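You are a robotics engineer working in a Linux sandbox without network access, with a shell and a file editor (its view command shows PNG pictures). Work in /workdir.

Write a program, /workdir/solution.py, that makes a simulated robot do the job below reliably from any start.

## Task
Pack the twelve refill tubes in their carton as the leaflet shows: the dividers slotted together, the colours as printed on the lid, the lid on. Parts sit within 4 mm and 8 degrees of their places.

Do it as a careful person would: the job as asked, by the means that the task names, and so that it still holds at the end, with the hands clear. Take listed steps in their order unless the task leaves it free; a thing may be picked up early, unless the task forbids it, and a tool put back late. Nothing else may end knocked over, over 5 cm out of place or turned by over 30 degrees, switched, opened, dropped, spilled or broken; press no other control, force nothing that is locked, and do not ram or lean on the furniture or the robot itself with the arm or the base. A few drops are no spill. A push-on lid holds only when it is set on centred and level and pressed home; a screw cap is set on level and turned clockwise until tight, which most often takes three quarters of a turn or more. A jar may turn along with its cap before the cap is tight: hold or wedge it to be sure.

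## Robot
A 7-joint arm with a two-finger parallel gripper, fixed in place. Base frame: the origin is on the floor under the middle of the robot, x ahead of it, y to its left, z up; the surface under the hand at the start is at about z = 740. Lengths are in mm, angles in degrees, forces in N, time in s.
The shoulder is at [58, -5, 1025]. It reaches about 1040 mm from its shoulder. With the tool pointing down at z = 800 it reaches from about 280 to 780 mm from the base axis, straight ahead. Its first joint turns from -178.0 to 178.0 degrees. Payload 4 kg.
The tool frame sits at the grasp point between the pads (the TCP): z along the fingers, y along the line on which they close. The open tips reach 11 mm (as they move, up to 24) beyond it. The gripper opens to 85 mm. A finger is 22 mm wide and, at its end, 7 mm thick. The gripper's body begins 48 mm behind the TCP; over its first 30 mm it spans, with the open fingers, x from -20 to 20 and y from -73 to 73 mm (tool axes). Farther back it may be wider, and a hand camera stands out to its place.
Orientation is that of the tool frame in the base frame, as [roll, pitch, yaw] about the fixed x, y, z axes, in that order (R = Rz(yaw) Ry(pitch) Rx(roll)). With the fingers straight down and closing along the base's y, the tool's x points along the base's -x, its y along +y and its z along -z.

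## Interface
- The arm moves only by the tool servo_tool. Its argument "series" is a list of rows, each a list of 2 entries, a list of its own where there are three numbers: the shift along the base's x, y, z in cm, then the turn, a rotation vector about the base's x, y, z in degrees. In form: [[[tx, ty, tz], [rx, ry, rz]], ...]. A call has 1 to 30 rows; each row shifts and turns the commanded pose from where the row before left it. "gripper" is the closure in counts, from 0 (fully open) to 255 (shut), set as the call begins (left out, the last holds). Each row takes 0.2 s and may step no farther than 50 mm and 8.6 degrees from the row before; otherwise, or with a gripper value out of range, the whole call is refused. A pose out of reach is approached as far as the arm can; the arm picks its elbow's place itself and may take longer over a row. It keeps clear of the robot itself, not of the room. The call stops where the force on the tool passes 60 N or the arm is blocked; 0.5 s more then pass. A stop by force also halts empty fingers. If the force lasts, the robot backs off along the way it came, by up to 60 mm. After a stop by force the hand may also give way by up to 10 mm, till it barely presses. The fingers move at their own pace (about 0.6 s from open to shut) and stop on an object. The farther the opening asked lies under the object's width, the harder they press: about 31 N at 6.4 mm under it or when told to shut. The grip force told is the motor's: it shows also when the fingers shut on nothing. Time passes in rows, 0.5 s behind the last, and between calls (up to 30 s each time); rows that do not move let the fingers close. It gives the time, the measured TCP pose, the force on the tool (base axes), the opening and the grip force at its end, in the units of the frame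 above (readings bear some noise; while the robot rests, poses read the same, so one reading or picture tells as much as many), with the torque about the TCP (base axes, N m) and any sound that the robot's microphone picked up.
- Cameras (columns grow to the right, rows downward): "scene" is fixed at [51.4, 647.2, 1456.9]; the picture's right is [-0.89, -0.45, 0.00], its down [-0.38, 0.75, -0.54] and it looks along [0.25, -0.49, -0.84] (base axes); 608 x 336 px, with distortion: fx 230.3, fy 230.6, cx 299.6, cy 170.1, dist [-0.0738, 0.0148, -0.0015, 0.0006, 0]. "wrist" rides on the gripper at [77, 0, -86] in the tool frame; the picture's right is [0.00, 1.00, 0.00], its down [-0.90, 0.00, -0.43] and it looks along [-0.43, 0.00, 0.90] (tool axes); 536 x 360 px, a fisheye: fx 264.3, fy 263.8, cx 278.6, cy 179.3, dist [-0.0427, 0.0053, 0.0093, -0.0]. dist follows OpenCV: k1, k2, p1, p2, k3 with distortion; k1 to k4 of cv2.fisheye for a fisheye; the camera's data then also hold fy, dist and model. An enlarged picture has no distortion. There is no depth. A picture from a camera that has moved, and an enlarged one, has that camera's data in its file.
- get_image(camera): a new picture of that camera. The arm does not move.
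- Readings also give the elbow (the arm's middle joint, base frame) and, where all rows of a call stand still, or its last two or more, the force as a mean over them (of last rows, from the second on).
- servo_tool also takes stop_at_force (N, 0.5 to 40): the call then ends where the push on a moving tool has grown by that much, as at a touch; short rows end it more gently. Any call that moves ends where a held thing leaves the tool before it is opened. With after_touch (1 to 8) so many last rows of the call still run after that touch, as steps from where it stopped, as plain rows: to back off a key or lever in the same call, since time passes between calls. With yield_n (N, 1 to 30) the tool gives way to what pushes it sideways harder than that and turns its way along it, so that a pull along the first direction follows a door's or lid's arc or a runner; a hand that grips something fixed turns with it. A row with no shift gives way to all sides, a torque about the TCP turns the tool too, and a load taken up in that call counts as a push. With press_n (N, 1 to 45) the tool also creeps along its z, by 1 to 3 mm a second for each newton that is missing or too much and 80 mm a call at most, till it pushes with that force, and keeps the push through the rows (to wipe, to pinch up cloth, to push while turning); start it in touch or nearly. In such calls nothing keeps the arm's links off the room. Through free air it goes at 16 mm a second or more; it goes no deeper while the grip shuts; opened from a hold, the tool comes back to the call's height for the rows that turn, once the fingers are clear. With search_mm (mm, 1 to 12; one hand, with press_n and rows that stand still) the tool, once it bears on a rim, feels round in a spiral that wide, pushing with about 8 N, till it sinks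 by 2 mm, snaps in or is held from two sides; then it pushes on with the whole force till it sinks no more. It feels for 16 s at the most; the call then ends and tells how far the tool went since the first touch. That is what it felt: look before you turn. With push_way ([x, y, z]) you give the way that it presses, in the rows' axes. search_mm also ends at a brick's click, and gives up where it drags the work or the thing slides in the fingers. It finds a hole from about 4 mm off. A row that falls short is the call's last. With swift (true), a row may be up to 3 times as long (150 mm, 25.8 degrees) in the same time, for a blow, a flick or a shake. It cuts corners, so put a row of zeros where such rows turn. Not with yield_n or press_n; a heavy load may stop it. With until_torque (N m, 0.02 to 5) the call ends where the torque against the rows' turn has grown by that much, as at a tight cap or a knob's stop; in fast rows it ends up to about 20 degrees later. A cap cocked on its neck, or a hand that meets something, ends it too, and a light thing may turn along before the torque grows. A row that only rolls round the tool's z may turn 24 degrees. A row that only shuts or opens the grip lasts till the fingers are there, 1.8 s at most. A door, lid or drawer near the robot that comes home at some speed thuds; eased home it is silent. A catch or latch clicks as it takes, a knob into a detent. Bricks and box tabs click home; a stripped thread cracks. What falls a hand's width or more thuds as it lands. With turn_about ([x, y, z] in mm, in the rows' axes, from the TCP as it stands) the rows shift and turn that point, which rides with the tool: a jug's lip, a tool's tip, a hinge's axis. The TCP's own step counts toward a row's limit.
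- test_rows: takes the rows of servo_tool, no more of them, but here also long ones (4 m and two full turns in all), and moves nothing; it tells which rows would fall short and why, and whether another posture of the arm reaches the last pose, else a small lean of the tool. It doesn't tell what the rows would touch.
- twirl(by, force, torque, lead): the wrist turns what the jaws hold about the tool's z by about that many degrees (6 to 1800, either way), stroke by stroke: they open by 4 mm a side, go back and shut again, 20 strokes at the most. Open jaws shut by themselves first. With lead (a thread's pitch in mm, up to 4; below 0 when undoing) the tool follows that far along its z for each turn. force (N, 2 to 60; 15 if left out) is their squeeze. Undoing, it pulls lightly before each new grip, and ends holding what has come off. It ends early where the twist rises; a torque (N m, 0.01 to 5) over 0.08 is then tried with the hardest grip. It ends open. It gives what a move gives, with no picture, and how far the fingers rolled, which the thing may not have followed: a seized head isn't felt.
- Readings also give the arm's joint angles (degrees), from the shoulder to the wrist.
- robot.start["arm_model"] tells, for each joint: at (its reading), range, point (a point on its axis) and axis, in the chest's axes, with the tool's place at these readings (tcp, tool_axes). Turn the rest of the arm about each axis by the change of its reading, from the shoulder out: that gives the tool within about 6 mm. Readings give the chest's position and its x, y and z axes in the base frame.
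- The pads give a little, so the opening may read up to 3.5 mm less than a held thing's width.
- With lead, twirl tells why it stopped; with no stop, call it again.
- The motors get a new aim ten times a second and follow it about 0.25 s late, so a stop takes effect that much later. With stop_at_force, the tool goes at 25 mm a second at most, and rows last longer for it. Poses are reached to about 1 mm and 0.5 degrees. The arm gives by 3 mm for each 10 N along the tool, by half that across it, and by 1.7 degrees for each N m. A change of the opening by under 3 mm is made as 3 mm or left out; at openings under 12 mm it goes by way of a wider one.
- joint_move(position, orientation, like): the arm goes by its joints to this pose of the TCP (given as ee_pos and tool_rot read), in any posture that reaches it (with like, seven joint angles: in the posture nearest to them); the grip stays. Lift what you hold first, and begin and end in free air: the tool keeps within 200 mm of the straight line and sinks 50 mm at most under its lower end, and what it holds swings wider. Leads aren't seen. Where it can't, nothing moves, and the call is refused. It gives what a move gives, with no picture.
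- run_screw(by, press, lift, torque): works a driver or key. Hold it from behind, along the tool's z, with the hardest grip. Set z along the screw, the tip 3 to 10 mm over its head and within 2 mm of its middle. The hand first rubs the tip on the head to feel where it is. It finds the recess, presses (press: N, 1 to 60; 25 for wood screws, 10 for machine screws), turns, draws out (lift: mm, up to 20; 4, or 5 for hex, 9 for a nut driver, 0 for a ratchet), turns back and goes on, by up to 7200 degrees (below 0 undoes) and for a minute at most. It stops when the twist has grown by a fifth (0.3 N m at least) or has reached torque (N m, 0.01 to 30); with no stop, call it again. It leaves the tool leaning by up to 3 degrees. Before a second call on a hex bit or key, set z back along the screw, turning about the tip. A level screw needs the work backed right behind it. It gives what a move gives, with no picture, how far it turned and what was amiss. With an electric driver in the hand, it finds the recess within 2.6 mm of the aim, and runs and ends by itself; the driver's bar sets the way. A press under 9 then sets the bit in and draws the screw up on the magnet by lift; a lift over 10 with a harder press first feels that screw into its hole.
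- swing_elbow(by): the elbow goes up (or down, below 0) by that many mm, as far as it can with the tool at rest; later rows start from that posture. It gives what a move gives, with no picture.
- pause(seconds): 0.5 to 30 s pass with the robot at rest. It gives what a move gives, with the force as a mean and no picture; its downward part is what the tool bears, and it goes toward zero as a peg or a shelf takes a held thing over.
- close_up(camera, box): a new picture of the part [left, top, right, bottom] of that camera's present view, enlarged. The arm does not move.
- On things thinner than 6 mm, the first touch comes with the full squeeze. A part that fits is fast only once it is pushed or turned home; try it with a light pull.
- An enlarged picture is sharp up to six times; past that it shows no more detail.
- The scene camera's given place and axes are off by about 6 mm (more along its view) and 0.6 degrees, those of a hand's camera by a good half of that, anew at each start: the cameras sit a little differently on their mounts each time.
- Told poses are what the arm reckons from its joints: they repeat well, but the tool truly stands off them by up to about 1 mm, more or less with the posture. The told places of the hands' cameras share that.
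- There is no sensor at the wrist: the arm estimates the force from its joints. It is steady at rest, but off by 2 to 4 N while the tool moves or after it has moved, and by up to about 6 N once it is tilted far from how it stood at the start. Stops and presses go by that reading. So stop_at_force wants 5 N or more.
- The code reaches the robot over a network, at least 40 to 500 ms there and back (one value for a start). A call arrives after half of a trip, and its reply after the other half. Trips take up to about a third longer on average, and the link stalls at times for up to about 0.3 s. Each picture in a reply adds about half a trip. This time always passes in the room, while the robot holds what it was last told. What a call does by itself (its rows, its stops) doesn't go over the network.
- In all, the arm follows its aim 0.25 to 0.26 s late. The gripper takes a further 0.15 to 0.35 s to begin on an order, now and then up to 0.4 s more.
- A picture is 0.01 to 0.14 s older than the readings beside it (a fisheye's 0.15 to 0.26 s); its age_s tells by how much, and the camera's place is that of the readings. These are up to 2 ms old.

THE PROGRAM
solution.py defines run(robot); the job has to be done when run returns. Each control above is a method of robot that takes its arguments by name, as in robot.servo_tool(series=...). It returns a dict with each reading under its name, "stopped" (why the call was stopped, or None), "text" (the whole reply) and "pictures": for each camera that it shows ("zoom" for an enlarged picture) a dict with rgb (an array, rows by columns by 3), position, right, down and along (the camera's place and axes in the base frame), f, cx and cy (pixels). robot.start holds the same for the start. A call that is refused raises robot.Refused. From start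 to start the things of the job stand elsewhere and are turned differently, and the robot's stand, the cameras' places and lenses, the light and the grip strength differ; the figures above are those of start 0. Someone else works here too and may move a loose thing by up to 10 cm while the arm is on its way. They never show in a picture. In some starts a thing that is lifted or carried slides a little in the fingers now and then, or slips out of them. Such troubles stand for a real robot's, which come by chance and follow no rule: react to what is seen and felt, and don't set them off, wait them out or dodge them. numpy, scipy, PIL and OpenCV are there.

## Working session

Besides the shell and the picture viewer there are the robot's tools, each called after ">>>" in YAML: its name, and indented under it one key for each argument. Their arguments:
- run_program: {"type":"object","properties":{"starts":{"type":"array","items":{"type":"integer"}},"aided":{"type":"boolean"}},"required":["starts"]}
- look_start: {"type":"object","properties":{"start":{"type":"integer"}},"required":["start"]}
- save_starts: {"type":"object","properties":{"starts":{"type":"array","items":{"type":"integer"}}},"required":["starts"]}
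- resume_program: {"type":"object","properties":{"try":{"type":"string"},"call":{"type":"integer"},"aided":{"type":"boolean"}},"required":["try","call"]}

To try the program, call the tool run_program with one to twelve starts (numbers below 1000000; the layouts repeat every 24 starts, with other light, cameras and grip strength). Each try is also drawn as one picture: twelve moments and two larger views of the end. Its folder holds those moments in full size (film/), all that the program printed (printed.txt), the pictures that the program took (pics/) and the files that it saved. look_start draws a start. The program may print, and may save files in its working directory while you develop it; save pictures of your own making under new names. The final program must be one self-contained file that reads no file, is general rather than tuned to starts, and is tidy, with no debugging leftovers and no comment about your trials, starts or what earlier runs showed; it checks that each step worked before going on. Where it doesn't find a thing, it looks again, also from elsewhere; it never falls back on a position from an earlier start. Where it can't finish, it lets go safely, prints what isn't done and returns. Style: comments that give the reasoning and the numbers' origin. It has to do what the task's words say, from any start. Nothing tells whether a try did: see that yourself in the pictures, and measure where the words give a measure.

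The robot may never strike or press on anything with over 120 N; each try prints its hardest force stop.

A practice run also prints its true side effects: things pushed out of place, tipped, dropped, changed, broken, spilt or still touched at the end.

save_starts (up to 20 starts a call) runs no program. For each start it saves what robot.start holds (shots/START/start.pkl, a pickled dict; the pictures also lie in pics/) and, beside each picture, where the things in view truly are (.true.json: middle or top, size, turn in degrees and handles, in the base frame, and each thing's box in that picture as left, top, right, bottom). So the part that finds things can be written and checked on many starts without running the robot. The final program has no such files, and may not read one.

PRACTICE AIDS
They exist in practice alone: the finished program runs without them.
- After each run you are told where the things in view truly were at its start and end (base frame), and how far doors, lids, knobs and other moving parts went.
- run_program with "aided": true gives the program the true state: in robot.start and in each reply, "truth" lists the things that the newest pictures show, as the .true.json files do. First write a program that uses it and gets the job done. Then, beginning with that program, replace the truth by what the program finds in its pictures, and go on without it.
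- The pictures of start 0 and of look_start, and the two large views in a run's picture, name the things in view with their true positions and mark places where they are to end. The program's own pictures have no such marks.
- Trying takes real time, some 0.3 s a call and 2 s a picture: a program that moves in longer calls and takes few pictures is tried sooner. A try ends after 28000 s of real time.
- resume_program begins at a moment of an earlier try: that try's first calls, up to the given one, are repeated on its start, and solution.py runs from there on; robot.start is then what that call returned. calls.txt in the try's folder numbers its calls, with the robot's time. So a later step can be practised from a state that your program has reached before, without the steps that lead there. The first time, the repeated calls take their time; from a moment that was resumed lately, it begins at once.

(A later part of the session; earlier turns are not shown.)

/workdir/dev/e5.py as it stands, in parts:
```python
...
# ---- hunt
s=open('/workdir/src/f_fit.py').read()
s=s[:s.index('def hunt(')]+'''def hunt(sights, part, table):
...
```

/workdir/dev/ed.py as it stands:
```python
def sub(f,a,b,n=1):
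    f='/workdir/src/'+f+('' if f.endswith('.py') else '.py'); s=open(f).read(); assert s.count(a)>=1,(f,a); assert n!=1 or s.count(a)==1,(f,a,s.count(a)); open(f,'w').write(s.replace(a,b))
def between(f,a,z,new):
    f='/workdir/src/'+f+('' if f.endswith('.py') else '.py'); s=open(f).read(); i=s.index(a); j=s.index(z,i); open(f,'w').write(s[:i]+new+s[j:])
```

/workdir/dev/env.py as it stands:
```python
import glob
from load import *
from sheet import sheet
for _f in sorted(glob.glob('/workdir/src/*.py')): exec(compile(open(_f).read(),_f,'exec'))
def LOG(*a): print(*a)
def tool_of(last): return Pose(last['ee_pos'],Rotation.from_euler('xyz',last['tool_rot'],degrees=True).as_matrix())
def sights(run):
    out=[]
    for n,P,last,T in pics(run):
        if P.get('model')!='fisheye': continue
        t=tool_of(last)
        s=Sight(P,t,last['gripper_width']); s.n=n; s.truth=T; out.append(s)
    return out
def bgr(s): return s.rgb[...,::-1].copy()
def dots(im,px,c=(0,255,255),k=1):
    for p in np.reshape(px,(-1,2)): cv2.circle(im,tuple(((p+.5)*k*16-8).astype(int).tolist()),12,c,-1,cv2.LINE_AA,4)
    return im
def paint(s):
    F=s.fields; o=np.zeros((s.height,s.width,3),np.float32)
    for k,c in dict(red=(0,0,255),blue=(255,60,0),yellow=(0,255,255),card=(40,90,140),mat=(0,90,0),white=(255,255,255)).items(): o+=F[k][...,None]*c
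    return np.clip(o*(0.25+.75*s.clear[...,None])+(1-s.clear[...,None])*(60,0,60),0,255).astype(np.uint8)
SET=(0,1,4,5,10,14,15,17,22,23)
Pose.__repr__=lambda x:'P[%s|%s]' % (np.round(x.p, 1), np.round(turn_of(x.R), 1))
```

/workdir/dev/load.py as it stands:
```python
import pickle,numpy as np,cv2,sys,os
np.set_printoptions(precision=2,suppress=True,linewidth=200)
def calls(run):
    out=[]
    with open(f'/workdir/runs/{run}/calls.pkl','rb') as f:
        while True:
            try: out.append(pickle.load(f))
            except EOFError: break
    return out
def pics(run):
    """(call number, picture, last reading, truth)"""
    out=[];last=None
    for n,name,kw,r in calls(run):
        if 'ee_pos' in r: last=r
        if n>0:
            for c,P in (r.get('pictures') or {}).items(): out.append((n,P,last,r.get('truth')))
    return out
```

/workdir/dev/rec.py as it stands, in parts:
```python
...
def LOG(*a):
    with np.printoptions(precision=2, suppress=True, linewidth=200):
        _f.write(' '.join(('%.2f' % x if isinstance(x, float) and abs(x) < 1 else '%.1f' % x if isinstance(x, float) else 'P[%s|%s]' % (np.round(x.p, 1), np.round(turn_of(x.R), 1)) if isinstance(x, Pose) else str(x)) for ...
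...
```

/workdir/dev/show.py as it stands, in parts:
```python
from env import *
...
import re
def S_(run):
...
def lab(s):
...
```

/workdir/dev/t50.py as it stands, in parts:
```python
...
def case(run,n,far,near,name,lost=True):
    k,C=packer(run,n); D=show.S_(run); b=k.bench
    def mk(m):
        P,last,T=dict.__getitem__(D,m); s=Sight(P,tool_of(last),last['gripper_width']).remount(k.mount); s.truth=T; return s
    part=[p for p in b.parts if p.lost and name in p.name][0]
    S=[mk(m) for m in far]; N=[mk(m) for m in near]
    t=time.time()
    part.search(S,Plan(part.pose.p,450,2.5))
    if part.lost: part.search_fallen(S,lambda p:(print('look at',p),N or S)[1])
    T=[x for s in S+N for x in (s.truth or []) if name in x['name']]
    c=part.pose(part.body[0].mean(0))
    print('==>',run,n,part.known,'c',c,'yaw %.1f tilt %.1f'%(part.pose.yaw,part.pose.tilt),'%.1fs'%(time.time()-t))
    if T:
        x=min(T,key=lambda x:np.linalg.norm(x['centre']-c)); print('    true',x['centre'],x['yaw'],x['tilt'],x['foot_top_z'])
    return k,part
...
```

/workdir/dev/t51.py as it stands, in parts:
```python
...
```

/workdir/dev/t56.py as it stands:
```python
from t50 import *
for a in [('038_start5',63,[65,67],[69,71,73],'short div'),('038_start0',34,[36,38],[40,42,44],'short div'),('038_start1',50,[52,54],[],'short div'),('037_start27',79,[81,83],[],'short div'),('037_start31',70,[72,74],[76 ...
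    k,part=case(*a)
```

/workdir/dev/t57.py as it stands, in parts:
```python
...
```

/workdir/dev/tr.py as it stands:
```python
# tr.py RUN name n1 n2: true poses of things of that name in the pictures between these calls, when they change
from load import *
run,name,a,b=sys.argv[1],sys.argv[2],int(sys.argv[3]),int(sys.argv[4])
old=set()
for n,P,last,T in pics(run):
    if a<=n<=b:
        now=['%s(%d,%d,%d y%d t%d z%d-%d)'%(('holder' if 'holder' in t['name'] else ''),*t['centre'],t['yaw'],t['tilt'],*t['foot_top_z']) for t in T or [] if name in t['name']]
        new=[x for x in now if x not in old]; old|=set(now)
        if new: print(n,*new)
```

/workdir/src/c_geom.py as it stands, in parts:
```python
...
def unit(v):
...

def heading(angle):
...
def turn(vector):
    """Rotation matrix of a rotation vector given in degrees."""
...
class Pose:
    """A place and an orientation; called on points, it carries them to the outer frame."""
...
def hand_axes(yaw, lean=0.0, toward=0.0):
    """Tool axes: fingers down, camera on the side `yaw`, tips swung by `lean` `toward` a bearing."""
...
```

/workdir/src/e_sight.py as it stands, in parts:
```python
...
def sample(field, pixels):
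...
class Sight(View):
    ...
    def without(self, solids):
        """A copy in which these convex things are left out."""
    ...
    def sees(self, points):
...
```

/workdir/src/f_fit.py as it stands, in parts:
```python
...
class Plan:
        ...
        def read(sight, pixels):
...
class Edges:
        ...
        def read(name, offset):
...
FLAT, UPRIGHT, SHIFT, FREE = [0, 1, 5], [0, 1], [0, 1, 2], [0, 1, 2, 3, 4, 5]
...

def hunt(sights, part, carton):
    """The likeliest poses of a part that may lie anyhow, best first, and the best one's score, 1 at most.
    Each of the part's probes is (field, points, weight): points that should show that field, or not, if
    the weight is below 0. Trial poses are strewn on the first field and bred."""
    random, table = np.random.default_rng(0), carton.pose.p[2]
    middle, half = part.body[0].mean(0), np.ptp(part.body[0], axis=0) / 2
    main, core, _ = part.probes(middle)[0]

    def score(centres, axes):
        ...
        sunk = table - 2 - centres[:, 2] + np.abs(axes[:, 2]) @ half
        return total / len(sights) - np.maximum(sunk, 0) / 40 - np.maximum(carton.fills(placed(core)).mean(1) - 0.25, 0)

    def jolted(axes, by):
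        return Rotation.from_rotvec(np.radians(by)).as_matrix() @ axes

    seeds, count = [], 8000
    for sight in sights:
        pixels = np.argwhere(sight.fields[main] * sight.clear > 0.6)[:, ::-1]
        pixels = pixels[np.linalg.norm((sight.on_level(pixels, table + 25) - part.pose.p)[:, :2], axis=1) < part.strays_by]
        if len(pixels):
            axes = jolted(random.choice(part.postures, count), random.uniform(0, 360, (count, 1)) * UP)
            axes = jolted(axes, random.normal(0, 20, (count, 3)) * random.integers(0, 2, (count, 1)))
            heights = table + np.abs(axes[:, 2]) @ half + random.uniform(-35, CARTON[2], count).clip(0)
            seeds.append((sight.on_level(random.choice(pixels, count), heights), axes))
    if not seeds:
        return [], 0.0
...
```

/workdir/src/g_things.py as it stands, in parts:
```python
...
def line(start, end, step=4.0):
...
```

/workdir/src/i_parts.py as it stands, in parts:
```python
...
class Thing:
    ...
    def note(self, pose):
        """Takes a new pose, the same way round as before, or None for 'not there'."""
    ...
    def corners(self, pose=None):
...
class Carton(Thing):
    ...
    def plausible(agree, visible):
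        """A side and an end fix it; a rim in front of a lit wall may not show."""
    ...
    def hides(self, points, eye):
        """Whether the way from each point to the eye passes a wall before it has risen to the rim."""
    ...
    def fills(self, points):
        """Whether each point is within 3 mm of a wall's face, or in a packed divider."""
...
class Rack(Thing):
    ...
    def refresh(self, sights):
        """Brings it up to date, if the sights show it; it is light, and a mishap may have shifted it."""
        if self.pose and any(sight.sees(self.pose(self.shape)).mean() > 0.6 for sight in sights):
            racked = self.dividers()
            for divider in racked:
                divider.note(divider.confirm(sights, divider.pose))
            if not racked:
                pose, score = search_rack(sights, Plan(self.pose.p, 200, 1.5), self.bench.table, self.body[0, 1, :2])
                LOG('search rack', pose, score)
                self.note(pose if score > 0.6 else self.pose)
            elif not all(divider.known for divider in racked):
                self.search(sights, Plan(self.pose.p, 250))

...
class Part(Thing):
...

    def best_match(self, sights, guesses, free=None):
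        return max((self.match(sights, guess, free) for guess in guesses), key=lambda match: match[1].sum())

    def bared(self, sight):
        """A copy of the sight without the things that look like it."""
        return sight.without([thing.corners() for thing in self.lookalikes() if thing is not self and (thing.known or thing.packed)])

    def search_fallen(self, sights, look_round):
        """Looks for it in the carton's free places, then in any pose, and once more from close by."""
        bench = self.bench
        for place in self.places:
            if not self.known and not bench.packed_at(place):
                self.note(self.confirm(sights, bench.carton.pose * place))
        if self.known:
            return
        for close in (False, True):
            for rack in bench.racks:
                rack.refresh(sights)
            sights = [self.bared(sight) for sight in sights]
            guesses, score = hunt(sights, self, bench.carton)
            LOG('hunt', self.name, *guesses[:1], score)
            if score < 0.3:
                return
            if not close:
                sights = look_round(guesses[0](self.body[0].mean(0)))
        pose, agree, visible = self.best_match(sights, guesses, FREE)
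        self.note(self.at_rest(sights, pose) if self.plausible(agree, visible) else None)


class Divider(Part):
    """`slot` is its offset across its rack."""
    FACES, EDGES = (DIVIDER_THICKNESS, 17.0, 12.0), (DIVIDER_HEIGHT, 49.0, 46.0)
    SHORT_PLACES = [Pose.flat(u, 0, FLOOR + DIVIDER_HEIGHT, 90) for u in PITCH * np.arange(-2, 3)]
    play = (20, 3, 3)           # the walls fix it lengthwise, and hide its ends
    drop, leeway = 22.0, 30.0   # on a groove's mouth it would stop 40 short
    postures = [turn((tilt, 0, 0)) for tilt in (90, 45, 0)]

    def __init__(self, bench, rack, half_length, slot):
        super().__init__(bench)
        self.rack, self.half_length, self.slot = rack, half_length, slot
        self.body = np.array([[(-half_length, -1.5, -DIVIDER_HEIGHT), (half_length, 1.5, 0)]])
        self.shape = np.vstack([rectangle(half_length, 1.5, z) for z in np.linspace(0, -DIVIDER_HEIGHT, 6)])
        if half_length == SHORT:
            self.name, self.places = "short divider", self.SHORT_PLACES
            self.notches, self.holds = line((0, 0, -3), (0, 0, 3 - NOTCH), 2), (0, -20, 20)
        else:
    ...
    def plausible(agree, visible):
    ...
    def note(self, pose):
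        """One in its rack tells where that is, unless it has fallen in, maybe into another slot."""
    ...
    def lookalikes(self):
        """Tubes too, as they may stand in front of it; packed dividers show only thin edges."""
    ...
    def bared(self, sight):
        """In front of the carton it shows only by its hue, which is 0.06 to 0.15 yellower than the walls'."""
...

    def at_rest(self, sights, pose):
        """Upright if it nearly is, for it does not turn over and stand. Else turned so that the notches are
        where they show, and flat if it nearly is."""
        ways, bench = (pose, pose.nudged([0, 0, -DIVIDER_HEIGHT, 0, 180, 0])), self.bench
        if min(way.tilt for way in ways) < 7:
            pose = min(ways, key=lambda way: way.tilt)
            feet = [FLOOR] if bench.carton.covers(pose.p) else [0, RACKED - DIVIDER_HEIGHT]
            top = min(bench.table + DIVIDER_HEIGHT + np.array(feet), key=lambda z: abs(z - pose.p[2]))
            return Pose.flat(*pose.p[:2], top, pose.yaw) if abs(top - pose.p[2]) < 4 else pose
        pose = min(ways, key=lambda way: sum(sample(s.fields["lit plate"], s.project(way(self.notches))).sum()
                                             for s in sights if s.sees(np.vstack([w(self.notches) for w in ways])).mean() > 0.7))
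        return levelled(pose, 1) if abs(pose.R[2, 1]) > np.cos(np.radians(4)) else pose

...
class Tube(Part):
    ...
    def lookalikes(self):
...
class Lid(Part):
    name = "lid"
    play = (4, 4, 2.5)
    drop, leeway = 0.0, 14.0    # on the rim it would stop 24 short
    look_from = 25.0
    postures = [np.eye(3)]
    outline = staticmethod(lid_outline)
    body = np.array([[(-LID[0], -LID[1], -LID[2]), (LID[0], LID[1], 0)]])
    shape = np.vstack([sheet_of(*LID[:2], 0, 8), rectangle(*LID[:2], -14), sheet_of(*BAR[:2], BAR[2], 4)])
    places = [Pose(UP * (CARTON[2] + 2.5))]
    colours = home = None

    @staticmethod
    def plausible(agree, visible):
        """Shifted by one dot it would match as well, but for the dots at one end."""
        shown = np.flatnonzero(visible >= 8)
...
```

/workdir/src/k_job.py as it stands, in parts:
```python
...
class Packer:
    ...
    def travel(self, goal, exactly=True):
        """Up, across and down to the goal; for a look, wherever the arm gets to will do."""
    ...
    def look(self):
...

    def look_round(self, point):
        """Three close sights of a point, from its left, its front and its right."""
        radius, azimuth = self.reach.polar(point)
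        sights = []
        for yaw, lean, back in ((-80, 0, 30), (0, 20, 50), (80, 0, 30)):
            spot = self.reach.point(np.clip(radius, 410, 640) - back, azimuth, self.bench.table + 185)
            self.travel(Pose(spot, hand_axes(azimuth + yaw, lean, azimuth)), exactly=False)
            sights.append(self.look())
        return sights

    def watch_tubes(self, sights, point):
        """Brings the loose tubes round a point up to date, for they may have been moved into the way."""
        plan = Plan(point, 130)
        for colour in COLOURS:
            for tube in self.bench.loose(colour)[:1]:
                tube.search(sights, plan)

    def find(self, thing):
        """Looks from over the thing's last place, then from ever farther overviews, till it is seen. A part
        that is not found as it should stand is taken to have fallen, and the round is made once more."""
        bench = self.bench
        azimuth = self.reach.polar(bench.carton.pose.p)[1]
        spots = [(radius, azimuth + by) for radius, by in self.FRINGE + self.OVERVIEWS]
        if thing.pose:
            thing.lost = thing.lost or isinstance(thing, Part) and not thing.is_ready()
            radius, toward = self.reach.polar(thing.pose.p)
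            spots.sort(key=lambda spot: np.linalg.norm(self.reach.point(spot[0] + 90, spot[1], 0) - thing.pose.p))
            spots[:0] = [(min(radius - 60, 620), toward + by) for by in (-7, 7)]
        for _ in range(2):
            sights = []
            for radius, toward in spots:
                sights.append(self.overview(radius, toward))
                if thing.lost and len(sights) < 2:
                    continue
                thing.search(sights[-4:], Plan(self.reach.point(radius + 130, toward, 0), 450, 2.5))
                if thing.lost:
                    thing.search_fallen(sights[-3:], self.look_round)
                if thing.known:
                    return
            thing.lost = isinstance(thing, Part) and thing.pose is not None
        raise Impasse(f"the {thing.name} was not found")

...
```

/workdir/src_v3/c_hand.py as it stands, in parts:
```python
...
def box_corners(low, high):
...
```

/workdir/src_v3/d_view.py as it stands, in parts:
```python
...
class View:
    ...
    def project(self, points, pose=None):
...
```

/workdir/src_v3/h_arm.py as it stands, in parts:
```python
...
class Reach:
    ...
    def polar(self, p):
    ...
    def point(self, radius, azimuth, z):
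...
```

View /workdir/tmp/a.png

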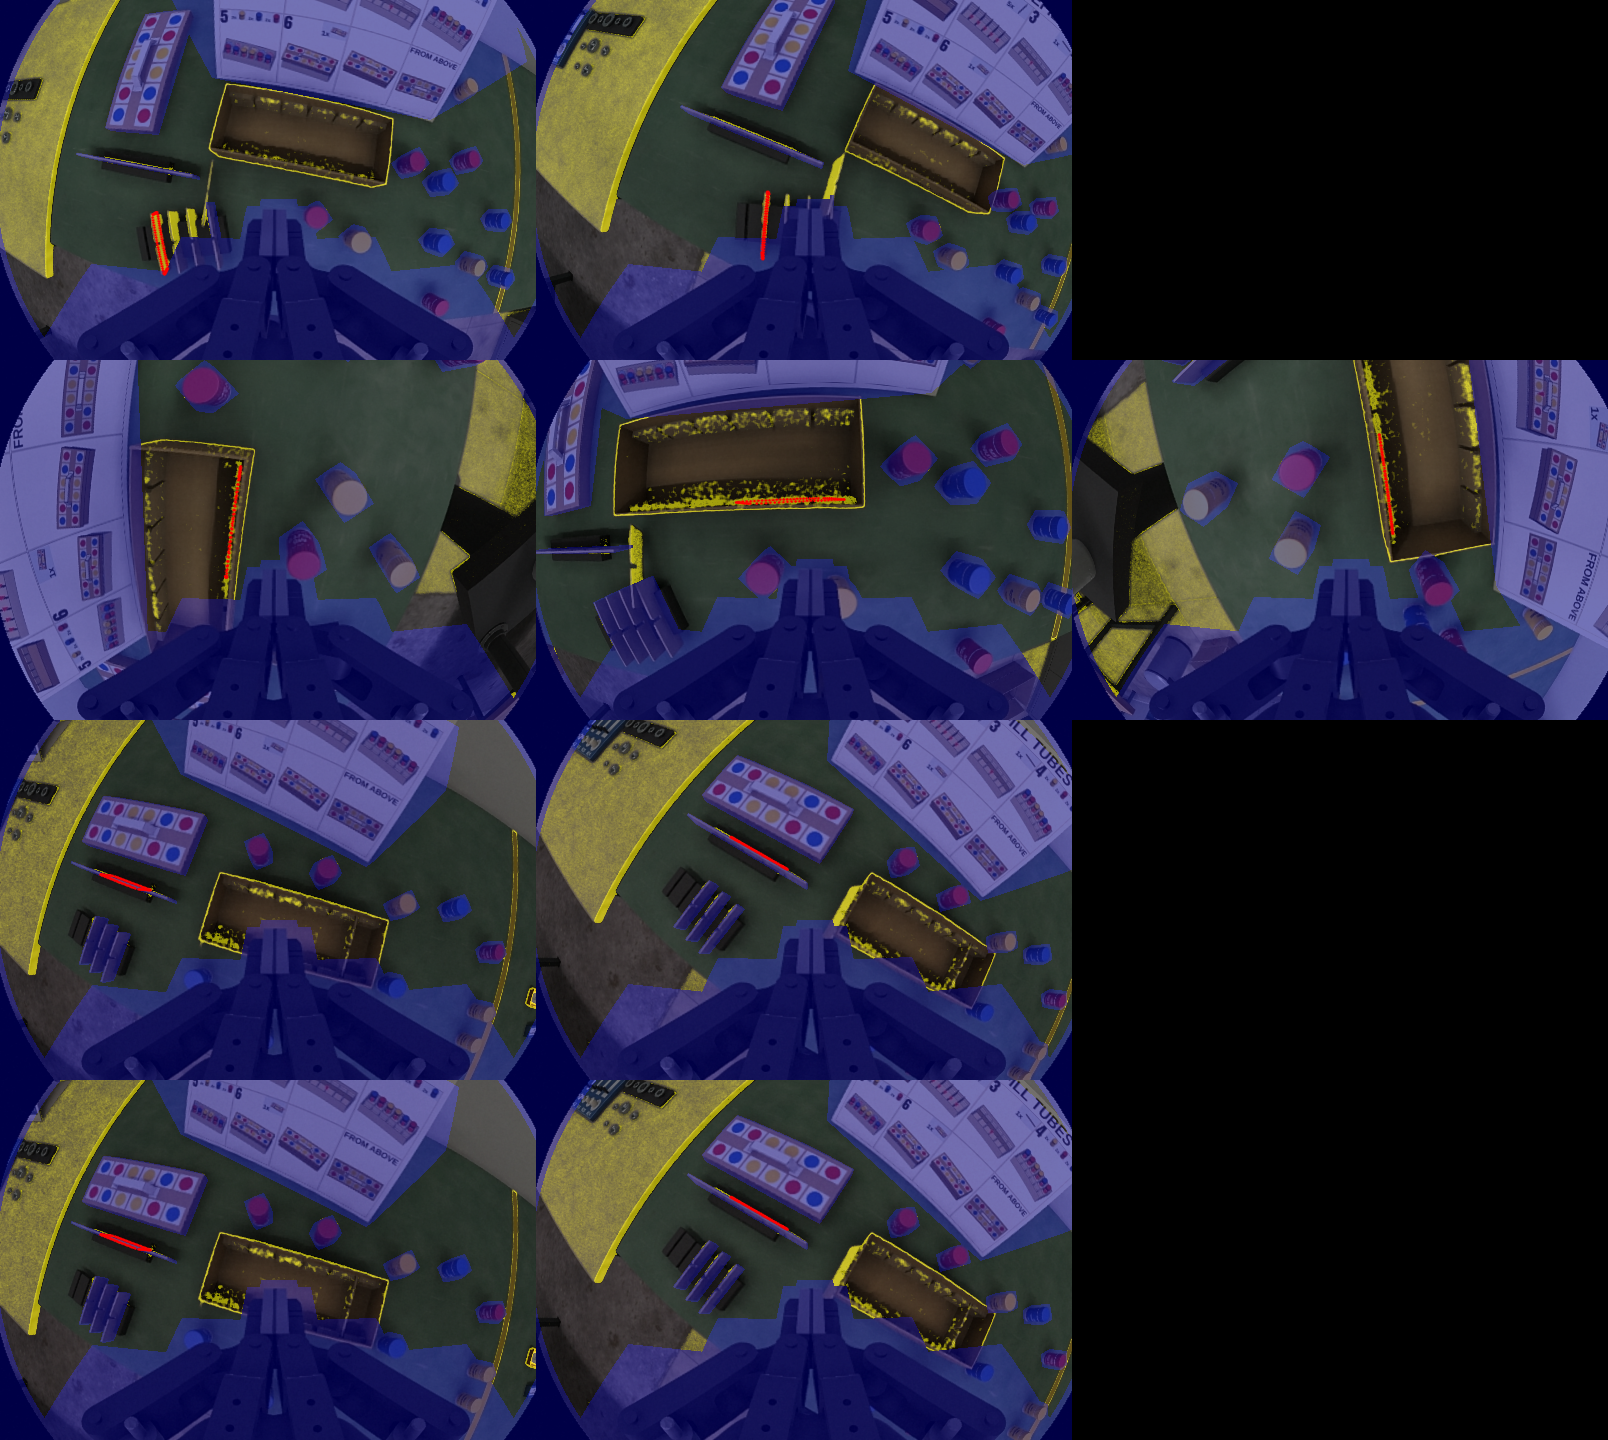

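```bash
cd /workdir/dev; python3 - <<'E'
from ed import *
s=open('/workdir/src/f_fit.py').read()
i=s.index('def hunt(')
open('/workdir/src/f_fit.py','w').write(s[:i]+'''def likeness(sights, part, carton, places, axes):
    """How well the sights agree with each of many poses of a part, 1 at most. Each of its probes is (field,
    points, weight): points that should show that field, or not, if the weight is below 0. A sight counts as
    much as it shows of the part's face, since edge on it would match any thin line."""
    def placed(points):
        return places[:, None] + points @ axes.transpose(0, 2, 1)

    total, count = 0.0, 0.3
    for sight in sights:
        eyes = (sight.pose.p - places)[:, None] @ axes
        probes, face = part.probes(eyes), part.face_shown(eyes)
        for field, points, weight in probes:
            points = placed(points)
            pixels = sight.project(points)
            shown = sample(sight.clear, pixels) * ~carton.hides(points, sight.pose.p)
            total = total + face * weight * ((2 * sample(sight.fields[field], pixels) - 1) * shown).mean(1)
        count = count + face
    sunk = carton.pose.p[2] - 2 - placed(box_corners(*part.body[0]))[..., 2].min(1)
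    return total / count - np.maximum(sunk, 0) / 40 - np.maximum(carton.fills(placed(probes[0][1])).mean(1) - 0.25, 0)


def hunt(sights, part, carton):
    """The likeliest poses of a part that may lie anyhow, best first, and the best one's likeness. Trial poses
    are strewn on the part's colour and bred."""
    random, table = np.random.default_rng(0), carton.pose.p[2]
    middle, half = part.body[0].mean(0), np.ptp(part.body[0], axis=0) / 2

    def score(centres, axes):
        return likeness(sights, part, carton, centres - axes @ middle, axes)

'''+s[s.index('    def jolted',i):].replace('sight.fields[main]','sight.fields[part.colour]'))
sub('i_parts','''    def best_match(self''','''    def face_shown(self, eyes):
        return 1.0

    def best_match(self''')
sub('i_parts','''        return sight.without([thing.corners() for thing in self.lookalikes() if thing is not self and (thing.known or thing.packed)])''','''        return sight.without([thing.corners() for thing in self.lookalikes() if thing is not self and thing.pose and not thing.lost])''')
between('i_parts','''        for close in (False, True):''','''class Divider(Part)''','''        guesses, score = hunt([self.bared(sight) for sight in sights], self, bench.carton)
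        LOG('hunt', self.name, *guesses[:1], score)
        if score < 0.25:
            return
        sights = look_round(guesses[0](self.body[0].mean(0)), 45)
        for rack in bench.racks:
            rack.refresh(sights)
        sights = [self.bared(sight) for sight in sights]
        guesses, score = hunt(sights, self, bench.carton)
        LOG('hunt', self.name, *guesses[:1], score)
        if score > 0.35:
            pose, agree, visible = self.best_match(sights, guesses, FREE)
            after = likeness(sights, self, bench.carton, pose.p[None], pose.R[None])[0]
            LOG('fallen', pose, agree, visible, after)
            self.note(self.at_rest(sights, pose) if self.plausible(agree, visible) and after > 0.75 * score else None)


''')
sub('i_parts','''    postures = [turn((tilt, 0, 0)) for tilt in (90, 45, 0)]
''','''    postures = [turn((tilt, 0, 0)) for tilt in (90, 45, 0)]
    colour = "plate"
''')
sub('i_parts','''    postures = [np.eye(3)]
''','''    postures = [np.eye(3)]
    colour = "dot"
''')
sub('i_parts','''    def at_rest(self, sights, pose):
        """Upright if it nearly''','''    def face_shown(self, eyes):
        return np.abs(unit(eyes - self.body[0].mean(0))[:, 0, 1]) + 0.02

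    def at_rest(self, sights, pose):
        """Upright if it nearly''')
sub('i_parts','''        if self.pose and any(sight.sees(self.pose(self.shape)).mean() > 0.6 for sight in sights):''','''        if self.pose and any(sight.sees(self.pose(self.shape * (1, 1, 0))).mean() > 0.9 for sight in sights):''')
between('k_job','    def look_round','    def watch_tubes','''    def look_round(self, point, wider=0.0):
        """Three close sights of a point, from its left, its front and its right."""
        radius, azimuth = self.reach.polar(point)
        sights = []
        for side, lean, back in ((-1, 0, 30), (0, 20, 50 + 2 * wider), (1, 0, 30)):
            spot = self.reach.point(np.clip(radius - back, 370, 640 - back), azimuth, self.bench.table + 185)
            axes = hand_axes(azimuth + 80 * side, lean, azimuth)
            self.travel(Pose(spot + side * wider * heading(azimuth + 90), axes), exactly=False)
            sights.append(self.look())
        return sights

''')
sub('k_job','toward + by) for by in (-7, 7)]','toward + by) for by in ((-12, 12) if thing.lost else (-7, 7))]')
sub('../dev/t50','lambda p:(print','lambda p,w:(print')
E
python3 t56.py 2>&1 | grep -v '^look\|^search\|^  fit' | cut -c1-200;  python3 t51.py 2>&1 | grep -v '^  fit\|^look\|^search\|EXC' | cut -c1-200
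```

```text
hunt short divider P[[551.3 229.4 779.6]|[ 81.   44.2 -34. ]] 0.5117386808900161
hunt short divider P[[552.1 229.5 781.1]|[ 78.9  41.2 -30.9]] 0.6312861435610156
fallen P[[552.5 228.7 780.2]|[ 81.6  39.7 -30.9]] [60 54 29 19] [72 72 33 33] 0.6240018681695981
==> 038_start5 63 True c [550.27 248.54 779.9 ] yaw 5.6 tilt 90.7 4.5s
    true [551.0, 249.0, 779.0] 5.0 89 [743.0, 815.0]
hunt short divider P[[212.8 636.2 781.5]|[  7.2  12.2 134.6]] 0.3123872197517234
hunt short divider P[[482.4 413.7 818.1]|[ -3.9 -11.1 132.9]] 0.3425067045834966
==> 038_start0 34 False c [335.45 508.82 861.76] yaw 53.6 tilt 0.2 3.4s
    true [294.0, 515.0, 773.0] 51.0 23 [739.0, 806.0]
hunt short divider P[[ 93.4 774.7 786.4]|[  5.9  12.1 137.1]] 0.3124636257241337
hunt short divider P[[128.  743.2 784.5]|[  7.8  12.1 137. ]] 0.3133168086583073
==> 038_start1 50 False c [265.48 611.63 862.32] yaw 45.0 tilt 0.1 2.6s
    true [237.0, 628.0, 759.0] 49.0 17 [740.0, 779.0]
hunt short divider P[[153.8 514.9 782.4]|[  1.1   0.9 102.8]] 0.3713224554034833
hunt short divider P[[153.7 514.9 782.6]|[ -0.7   1.  -77.1]] 0.37277498124187025
fallen P[[153.3 515.2 780.1]|[  2.2   0.4 -77.4]] [47 24 10 22] [48 48 22 22] 0.27651485742581766
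==> 037_start27 79 False c [191.01 492.86 862.57] yaw 117.8 tilt 0.2 3.4s
    true [153.0, 514.0, 760.0] 103.0 0 [740.0, 780.0]
hunt short divider P[[ 81.2 509.8 795.3]|[34.4 17.3 29.2]] 0.6477242460557259
hunt short divider P[[ 82.5 510.8 793.8]|[33.6 18.1 29.9]] 0.6968253896538901
fallen P[[ 80.2 509.9 795.3]|[32.2 15.3 30.6]] [38 55 30 32] [47 72 30 33] 0.6835426709583253
==> 037_start31 70 True c [ 72.56 518.57 779.  ] yaw 33.3 tilt 35.2 4.5s
    true [73.0, 518.0, 780.0] 34.0 35 [758.0, 802.0]
hunt short divider P[[ 641.7 -330.2  766.9]|[ 61.9 -70.3 -80. ]] 0.7278475700916172
hunt short divider P[[ 682.  -337.5  761.7]|[81.4 68.5 54.1]] 0.7425506212119597
fallen P[[ 681.  -337.1  763.3]|[76.  63.4 60.5]] [72  5 33 32] [72  7 33 32] 0.71300207422165
==> 037_start47 100 True c [ 661.4  -333.5   765.18] yaw 79.7 tilt 90.0 4.8s
    true [661.0, -333.0, 765.0] -100.0 90 [764.0, 767.0]
hunt blue tube P[[404.8 515.4 839.3]|[-3.1  3.4 87. ]] 0.4647139012813568
hunt blue tube P[[404.5 512.9 847.8]|[-135.2  116.2    0.4]] 0.5328294634819031
fallen P[[406.  514.7 842.9]|[-135.5  116.7    1.8]] [19 37 11] [32 66 28] 0.4895526170730591
==> 034_start8 229 True c [406.02 514.7  842.87] yaw 93.3 tilt 178.3 4.5s
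hunt blue tube P[[254.6 466.7 764.1]|[ 31.7  82.8 -21.9]] 0.8031742572784424
hunt blue tube P[[254.1 464.6 762.6]|[ 12.   87.5 -49.5]] 0.8202037215232849
fallen P[[254.6 465.8 756.1]|[  7.7  94.5 -50.8]] [45 35 41] [53 53 42] 0.600312099431136
==> 036_start8 55 False c [230.69 487.1  848.48] yaw -40.0 tilt 0.0 5.4s
hunt blue tube P[[439.3 254.5 763.2]|[ 53.4  80.2 -89.5]] 0.7978842854499817
hunt blue tube P[[440.2 255.5 762.4]|[ 80.5  61.2 -50.9]] 0.8293181657791138
fallen P[[439.2 254.3 756.1]|[ 76.6  55.2 -57.2]] [54 37 42] [54 54 42] 0.6617818849592652
==> 036_start8 185 True c [439.17 254.3  756.13] yaw 89.1 tilt 89.2 3.1s
hunt red tube P[[690.2 233.4 765. ]|[-63.6  75.7  98.1]] 0.8475034236907959
hunt red tube P[[688.7 232.7 762.4]|[-80.3  68.4  77.2]] 0.8405625820159912
fallen P[[691.3 234.1 756.1]|[-73.8  68.8  78.3]] [53 35 40] [53 53 42] 0.7293159977987699
==> 034_start16 192 True c [691.34 234.13 756.1 ] yaw 98.3 tilt 90.3 3.0s
hunt red tube P[[735.1 -12.8 761.1]|[-7.8 87.  41.2]] 0.8549193739891052
hunt red tube P[[735.9 -12.6 757.6]|[-21.3  81.3  27.1]] 0.8599934577941895
fallen P[[736.4 -14.3 754.8]|[-20.6  86.8  27.3]] [51 37 41] [53 55 42] 0.7821845979402582
==> 037_start38 201 True c [736.39 -14.31 754.83] yaw 30.6 tilt 88.1 2.9s
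```

```bash
cd /workdir/dev; for s in 2 3 4; do echo == $s; grep -v '^plan\|^  \|^search\|^HELD' ../runs/038_start$s/log.txt | cut -c1-130 | sed 's/short divider/sd/; s/PRINT Again: the//' | head -62 | tail -58 | awk '!/^placed|^left|^tamped/' ; done | head -135
```

```text
== 2
mount [-1.2   2.45 -0.33 -0.08  0.49 -0.03] P[[337.  455.7 738.9]|[ 0.   0.  27.3]] (array([321, 312, 144, 181]), array([331, 365,
unknown []
TAKE sd P[[ 38.3 593.4 788.9]|[ 0.   0.  61.8]] True
 sd missed its place, 48 mm short of home
SET DOWN sd P[[451.2 213.  778.9]|[ 0.  0. 30.]] 0.00
hunt sd P[[438.9 211.4 791. ]|[-7.  -4.4 29.8]] 0.54
hunt sd P[[443.1 208.3 779.8]|[   1.    -1.  -149.8]] 0.76
TAKE sd P[[444.9 209.2 778.9]|[ 0.   0.  30.4]] True
TAKE sd P[[ 66.4 578.1 788.9]|[ 0.   0.  61.7]] True
DROP sd
 sd slipped out of the fingers
hunt sd P[[149.4 537.8 784.5]|[33.7 19.6 59. ]] 0.70
hunt sd P[[155.  535.6 792.7]|[39.1 23.9 58.1]] 0.61
hunt sd P[[128.4 549.5 753.5]|[  79.2 -132.7  -47.6]] 0.70
hunt sd P[[152.  534.8 794.7]|[35.  19.8 59.5]] 0.62
hunt sd P[[149.2 537.3 785.1]|[33.1 17.6 59.5]] 0.64
hunt sd P[[151.5 534.6 794.7]|[35.7 17.5 59.7]] 0.60
hunt sd P[[150.5 535.2 790.2]|[31.5 12.9 59.1]] 0.47
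hunt sd P[[151.9 534.7 795. ]|[ -23.5   40.1 -112.9]] 0.63
hunt sd P[[144.9 541.9 780.4]|[  -2.    13.5 -116.8]] 0.41
hunt sd P[[152.2 535.7 794.3]|[35.7 18.8 59.5]] 0.62
hunt sd P[[139.6 541.3 793.6]|[11.  -0.2 61.7]] 0.43
hunt sd P[[130.3 548.  763.5]|[  79.3 -132.1  -48.3]] 0.62
hunt sd P[[139.4 541.5 794.2]|[   1.    10.9 -118.6]] 0.31
hunt sd P[[152.5 535.7 795.3]|[35.2 21.1 59.2]] 0.62
hunt sd P[[131.5 732.2 796.1]|[  1.3  -8.2 -60.6]] 0.30
hunt sd P[[ 75.5 449.4 790.3]|[ -9.  -7. 135.]] 0.31
hunt sd P[[150.5 540.3 774.3]|[41.3 16.4 61.7]] 0.58
hunt sd P[[308.3 463.3 820.5]|[34.2 11.5 27.1]] 0.54
hunt sd P[[249.8 466.4 815.1]|[  -0.5  -13.1 -151.9]] 0.55
TAKE sd P[[247.3 465.3 811.5]|[-9.9  0.4 27.5]] False
 sd was not between the fingers
hunt sd P[[149.4 536.9 785.3]|[33.3 17.3 59.4]] 0.66
hunt sd P[[154.9 535.  792.8]|[38.8 23.6 58.5]] 0.62
hunt sd P[[148.8 536.8 785.4]|[32.  16.5 60.1]] 0.63
hunt sd P[[154.2 534.1 793.1]|[40.1 22.6 59.1]] 0.63
hunt sd P[[149.2 536.7 784.8]|[33.7 16.4 59.7]] 0.64
hunt sd P[[129.9 547.2 764.4]|[  75.7 -127.6  -50.1]] 0.63
hunt sd P[[148.6 536.4 785.6]|[31.8 15.6 60.3]] 0.53
hunt sd P[[154.1 534.  794. ]|[38.8 23.9 58.7]] 0.62
hunt sd P[[143.8 542.4 774.7]|[26.6 17.2 60.5]] 0.47
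hunt sd P[[155.  535.1 793.5]|[39.  24.1 58.3]] 0.63
hunt sd P[[330.8 437.  750.4]|[90.4 14.6 34.9]] 0.31
hunt sd P[[327.7 499.1 792. ]|[ 5.4  4.3 27.9]] 0.49
TAKE sd P[[354.6 400.8 849.2]|[ 5.8  1.1 27.6]] False
 sd was not between the fingers
hunt sd P[[266.6 465.3 796.2]|[16.6  3.3 26.8]] 0.55
hunt sd P[[258.5 471.3 813.6]|[   3.1  -14.9 -151.9]] 0.64
TAKE sd P[[361.7 525.3 810.7]|[-11.5  -3.4  27.3]] False
SET DOWN sd P[[451.2 213.  778.9]|[ 0.  0. 30.]] 0.00
 sd slipped out of the fingers
PRINT Stopped: the carton was not found
PRINT Not packed: sd, short divider, short divider, short divider, long divider, red tube, red tube, red tube, red tube
real 651.1 cpu 123.2
== 3
TAKE sd P[[-30.  584.5 790.2]|[ 0.   0.  54.8]] True
DROP sd
 sd slipped out of the fingers
TAKE sd P[[-28.6 584.7 790.2]|[ 0.   0.  55.5]] True
TAKE sd P[[ -4.  565.9 790.2]|[ 0.   0.  54.9]] True
DROP sd
 sd slipped out of the fingers
TAKE sd P[[ -2.8 565.7 790.2]|[ 0.   0.  55.7]] True
TAKE sd P[[ 22.2 547.5 790.2]|[ 0.   0.  54.9]] True
TAKE sd P[[ 48.1 529.2 790.2]|[ 0.   0.  54.9]] True
DROP sd
 sd slipped out of the fingers
hunt sd P[[226.4 515.7 745.4]|[71.9 47.5 54.8]] 0.96
hunt sd P[[189.9 531.6 741.4]|[ 57.3 -89.9 -82.4]] 0.99
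SLIDE sd [-65.78  23.94   0.  ] [-65.78  23.94   0.  ] P[[207.4 519.3 768. ]|[ -68.3 -164.9  -15.6]] (array([-8.9 , -4.
 sd could not be taken where it lay
hunt sd P[[129.9 554.9 740.2]|[ 56.2 -86.9 -87.5]] 0.86
hunt sd P[[128.9 553.6 741.7]|[ 58.8 -86.8 -87.7]] 0.85
SLIDE sd [-30.   0.   0.] [-30.   0.   0.] P[[148.1 545.8 764.7]|[155.9  90.    0. ]] (array([0., 0., 0.]), 59.99999999
 sd could not be taken where it lay
hunt sd P[[110.1 556.5 753.5]|[  40.2  -77.6 -106.5]] 0.77
hunt sd P[[107.1 555.8 740.2]|[ 51.  -99.3 -90.5]] 0.80
SLIDE sd [ -5.21 -29.54   0.  ] [ -5.21 -29.54   0.  ] P[[123.8 544.2 766.1]|[127.3 127.3   0. ]] (array([0., 0., 0.]),
 sd could not be taken where it lay
hunt sd P[[103.1 532.4 739.7]|[ 49.7 -99.  -92.4]] 0.96
hunt sd P[[135.5 508.7 742.9]|[79.1 40.8 42.5]] 0.97
SLIDE sd [-65.78  23.94   0.  ] None None None
SLIDE sd [70.  0.  0.] [70.  0.  0.] P[[119.8 520.2 766.4]|[ 68.9 166.3   0. ]] (array([0., 0., 0.]), 135.0)
 sd could not be taken where it lay
hunt sd P[[192.4 509.1 745. ]|[75.8 39.2 44.1]] 0.92
hunt sd P[[192.5 508.8 740.5]|[89.5 44.  40. ]] 0.97
SLIDE sd [-65.78  23.94   0.  ] [-65.78  23.94   0.  ] P[[176.6 520.9 765.7]|[109.6 142.8   0. ]] (array([0., 0., 0.]),
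 sd could not be taken where it lay
hunt sd P[[135.1 531.4 744.1]|[77.  40.  43.7]] 0.79
hunt sd P[[102.1 554.1 740. ]|[ 48.6 -95.  -93.9]] 0.83
SLIDE sd [ -5.21 -29.54   0.  ] [ -5.21 -29.54   0.  ] P[[119.8 543.1 766.2]|[127.3 127.3   0. ]] (array([0., 0., 0.]),
 sd could not be taken where it lay
hunt sd P[[130.7 507.  742.6]|[79.2 40.4 42.5]] 0.93
hunt sd P[[130.6 506.5 742.2]|[79.9 40.1 42.3]] 0.99
SLIDE sd [65.78 23.94  0.  ] [65.78 23.94  0.  ] P[[114.4 514.4 767.6]|[-106.3 -138.5  -13.3]] (array([-3.9 , -9.21,  0
 sd could not be taken where it lay
hunt sd P[[190.4 529.6 742. ]|[80.  40.7 43.3]] 0.94
hunt sd P[[158.3 552.8 740.5]|[ 49.9 -99.7 -91.2]] 0.96
SLIDE sd [-70.   0.   0.] [-70.   0.   0.] P[[173.1 537.4 768.6]|[-123.3 -123.3  -13. ]] (array([-2.38, -9.71,  0.  ]),
 sd could not be taken where it lay
hunt sd P[[124.2 530.2 742.3]|[82.2 39.  36.6]] 0.87
hunt sd P[[ 93.7 554.8 741.1]|[ 43.6 -96.8 -99.6]] 0.93
SLIDE sd [  5.21 -29.54   0.  ] [  5.21 -29.54   0.  ] P[[109.4 542.9 766.4]|[127.3 127.3   0. ]] (array([0., 0., 0.]),
 sd could not be taken where it lay
hunt sd P[[129.1 504.4 740.2]|[83.8 37.7 37.7]] 0.97
== 4
 sd slipped out of the fingers
hunt sd P[[119.9 655.5 794.9]|[ -52.3   18.5 -118.4]] 0.62
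hunt sd P[[117.2 649.8 794.7]|[20.5 39.2 51.1]] 0.81
TAKE sd P[[116.2 651.3 796.3]|[16.2 37.6 52.1]] False
 sd was not between the fingers
hunt sd P[[116.6 651.5 792.8]|[20.  38.2 51.6]] 0.66
hunt sd P[[116.1 649.3 794.6]|[20.1 38.  51.5]] 0.80
TAKE sd P[[116.3 651.5 797.1]|[15.9 37.9 52.2]] False
 sd was not between the fingers
hunt sd P[[116.9 652.  794.5]|[18.2 38.7 51.4]] 0.68
hunt sd P[[116.1 649.9 792.8]|[19.7 36.3 52.3]] 0.80
TAKE sd P[[116.3 651.3 796.6]|[16.1 37.5 52.3]] False
SET DOWN sd P[[363.7 399.1 779.7]|[ 0.  0. 60.]] 0.00
TAKE sd P[[364.8 399.5 779.7]|[ 0.   0.  59.5]] True
TAKE sd P[[ 59.3 641.5 789.7]|[ 0.   0.  46.9]] True
TAKE sd P[[ 82.5 619.8 789.7]|[ 0.  0. 47.]] True
TAKE sd P[[106.4 598.1 789.7]|[ 0.   0.  46.9]] True
TAKE sd P[[129.8 576.1 789.7]|[ 0.  0. 47.]] True
TAKE long divider P[[134.1 709.8 789.7]|[  0.    0.  -48.3]] True
DROP long divider
 long divider slipped out of the fingers
hunt long divider P[[233.1 621.1 740.6]|[  44.  -107.2  -97. ]] 0.65
hunt long divider P[[261.6 591.7 741.2]|[84.  34.6 34.9]] 0.85
SLIDE long divider [-35.   -60.62   0.  ] [-35.   -60.62   0.  ] P[[248.3 607.4 766.8]|[ 68.9 166.3   0. ]] (array([0., 0., 0.]), 
 long divider could not be taken where it lay
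hunt long divider P[[234.9 547.2 742.9]|[80.8 32.8 35.4]] 0.75
hunt long divider P[[234.5 545.9 742.6]|[85.  34.3 35.4]] 0.84
SLIDE long divider [-65.78 -23.94   0.  ] [-65.78 -23.94   0.  ] P[[220.9 560.8 765.7]|[ 90.  155.9   0. ]] (array([0., 0., 0.]), 
```

```bash
cd /workdir/dev; grep -v '^plan' ../runs/038_start4/log.txt | grep -B9 'not between' | cut -c1-175 | head -22; python3 tr.py 038_start4 'short div' 25 80 | cut -c1-200; grep -v '^plan' ../runs/038_start2/log.txt | grep -A32 'DROP' | grep 'fit\|hunt\|get_' | cut -c1-140 | tail -14;  python3 tr.py 038_start2 'short div' 70 110 | cut -c1-250
```

```text
TAKE short divider P[[116.2 651.3 796.3]|[16.2 37.6 52.1]] False
  #45 servo 1 grip=203 t90 102.5 608.8 924.5 | -179 0 165 F 0 0 0 w 16.8 g0 q 71 51 -35 56 27 79 64 
  #46 servo 27  t96 120.3 623.1 875.3 | -147 23 61 F 0 0 -2 w 16.8 g0 q 61 67 -25 39 -12 89 -18 
  #47 get_image wrist
  #48 servo 2  t97 120.8 623.1 875.8 | -147 24 61 F 0 0 -2 w 16.8 g0 q 60 68 -26 38 -12 90 -18 
  #49 servo 19 stop=8 t101 101.4 621.9 813.0 | -147 23 61 F 0 0 -3 w 16.8 g0 q 61 70 -25 45 -12 80 -15 
  #50 get_image wrist
  fit short divider [-7.73  0.04 -4.08] [-0.14  0.17  0.26] [18 21  0 11] [24 24 11 11] True
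  #51 servo 7  t104 114.1 622.8 866.2 | -147 23 61 F -2 -1 -2 w 16.8 g0 q 60 67 -26 41 -13 87 -17 
PRINT Again: the short divider was not between the fingers
--
  fit short divider [-0.97  2.32  1.19] [-3.43 -1.9   0.27] [58 71 23 26] [62 72 30 26] True
TAKE short divider P[[116.3 651.5 797.1]|[15.9 37.9 52.2]] False
  #64 servo 22  t133 115.1 614.4 876.0 | -151 2 48 F -1 -2 -1 w 16.8 g0 q 54 48 -31 79 -5 45 -23 
  #65 get_image wrist
  #66 servo 2  t134 114.5 615.4 876.5 | -150 2 48 F 0 -2 -1 w 16.8 g0 q 54 49 -31 79 -5 45 -22 
  #67 servo 19 stop=8 t138 95.4 613.4 815.8 | -150 3 48 F 0 0 0 w 16.8 g0 q 56 53 -30 83 -5 36 -22 
  #68 get_image wrist
  fit short divider [-4.91 -0.61 -2.23] [-0.38  0.46  0.72] [14 16  0 10] [24 24 11 11] True
  #69 servo 7  t140 108.2 614.7 865.8 | -150 3 48 F 0 0 -1 w 16.8 g0 q 55 49 -31 80 -5 43 -23 
PRINT Again: the short divider was not between the fingers
27 (35,663,770 y47 t0 z750-790) (58,641,770 y47 t0 z750-790) (82,620,770 y47 t0 z750-790) (105,598,770 y47 t0 z750-790) (129,576,770 y47 t0 z750-790)
34 (103,651,781 y62 t40 z745-818) (83,619,770 y47 t4 z750-790)
  fit short divider [0.01 5.65 0.  ] [ 0.    0.   -0.23] [1 1] [28 28] False
  fit short divider [0. 0. 0.] [0. 0. 0.] [0 0] [28 28] False
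  fit short divider [ 1.99 -1.5   0.  ] [0.   0.   0.01] [28 28  5 10] [28 28 10 10] True
  fit short divider [0.99 0.48 0.  ] [ 0.    0.   -0.07] [28 28 10 10] [28 28 10 10] True
  fit short divider [-0.18 -0.01  0.  ] [ 0.    0.   -0.06] [28 28 10 10] [28 28 10 10] True
  fit long divider [-0.45  0.16  0.  ] [ 0.    0.   -0.05] [80 80 10 10] [80 80 10 10] True
hunt short divider P[[149.4 537.8 784.5]|[33.7 19.6 59. ]] 0.70
  #90 get_image wrist
  #92 get_image wrist
  #95 get_image wrist
  fit short divider [-2.1  -1.39  0.  ] [0.   0.   0.03] [32 36 10 15] [40 42 10 15] True
  fit short divider [-0.25 -0.53  0.  ] [0.   0.   0.04] [42 42 15 15] [42 42 15 15] True
  fit short divider [-0.21 -0.54  0.  ] [0.   0.   0.04] [38 42 10 15] [38 42 10 15] True
  fit long divider [0.93 0.52 0.  ] [0.   0.   0.02] [ 91 120  10  15] [ 91 120  10  15] True
71 (260,415,763 y118 t0 z743-783) (67,579,770 y62 t0 z750-790) (95,564,770 y62 t0 z750-790) (123,549,770 y62 t0 z750-790) (151,533,770 y62 t0 z750-790)
84 (139,543,778 y62 t49 z764-792) (123,550,770 y62 t1 z750-790) (152,533,770 y62 t4 z750-790)
```

```bash
cd /workdir/dev; python3 t57.py "[('038_start2',84,[86,88],[90,92,95],'short div')]" 2>&1 | grep -v '^look' | cut -c1-150 | tail -15; python3 - <<'E'
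from show import *
a=cv2.imread('/workdir/tmp/a.png'); D=S_('038_start4')
h=a.shape[0]//2; row=np.hstack([lab(D[n]) for n in (47,50,68)])
cv2.imwrite('/workdir/tmp/a.png',np.vstack([a[h:],row]))
E
```

```text
  fit short divider [-0.4  -0.55  0.  ] [ 0.    0.   -0.02] [38 42 10 15] [38 42 10 15] True
  fit long divider [0.48 0.68 0.  ] [ 0.    0.   -0.03] [ 91 120  10  15] [ 91 120  10  15] True
hunt short divider P[[154.9 535.4 792.7]|[39.3 23.3 58.3]] 0.5230946667147285
  fit short divider [-1.24 -1.72 -0.7 ] [ 3.89 -0.23 -0.07] [ 1  0 26 33] [ 1 24 26 33] False
  fit short divider [-1.11 -0.69 -0.03] [ 2.83 -0.33 -0.64] [ 1  0 25 33] [ 1 24 25 33] False
  fit short divider [ 0.32 -3.78 -2.97] [ 1.69 -0.07 -1.37] [ 1  0 25 33] [ 4 24 25 33] False
  fit short divider [ 0.52 -3.62 -2.8 ] [ 1.9   0.27 -2.25] [ 1  0 25 33] [ 1 24 25 33] False
  fit short divider [ 0.22 -4.11 -3.14] [ 1.58 -0.21 -1.62] [ 1  0 25 33] [ 4 24 25 33] False
  fit short divider [-0.73 -3.9  -3.55] [-0.28 -2.31  1.99] [ 1  0 25 33] [ 3 24 25 33] False
  fit short divider [-0.75 -3.45 -2.6 ] [ 4.12 -2.32  2.18] [ 1  0 25 33] [ 5 24 25 33] False
  fit short divider [ 2.64 -4.79 -3.92] [ 0.88  4.16 -7.49] [ 1  0 25 33] [ 4 24 25 33] False
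fallen P[[155.  533.9 791. ]|[42.8 25.2 57.5]] [ 1  0 26 33] [ 1 24 26 33] 0.450192074379416
==> 038_start2 84 False c [181.46 527.85 860.86] yaw 86.2 tilt 0.2 4.3s
    true [139.0, 543.0, 778.0] 62.0 49 [764.0, 792.0]
[True, True, True, False, True, True]
```

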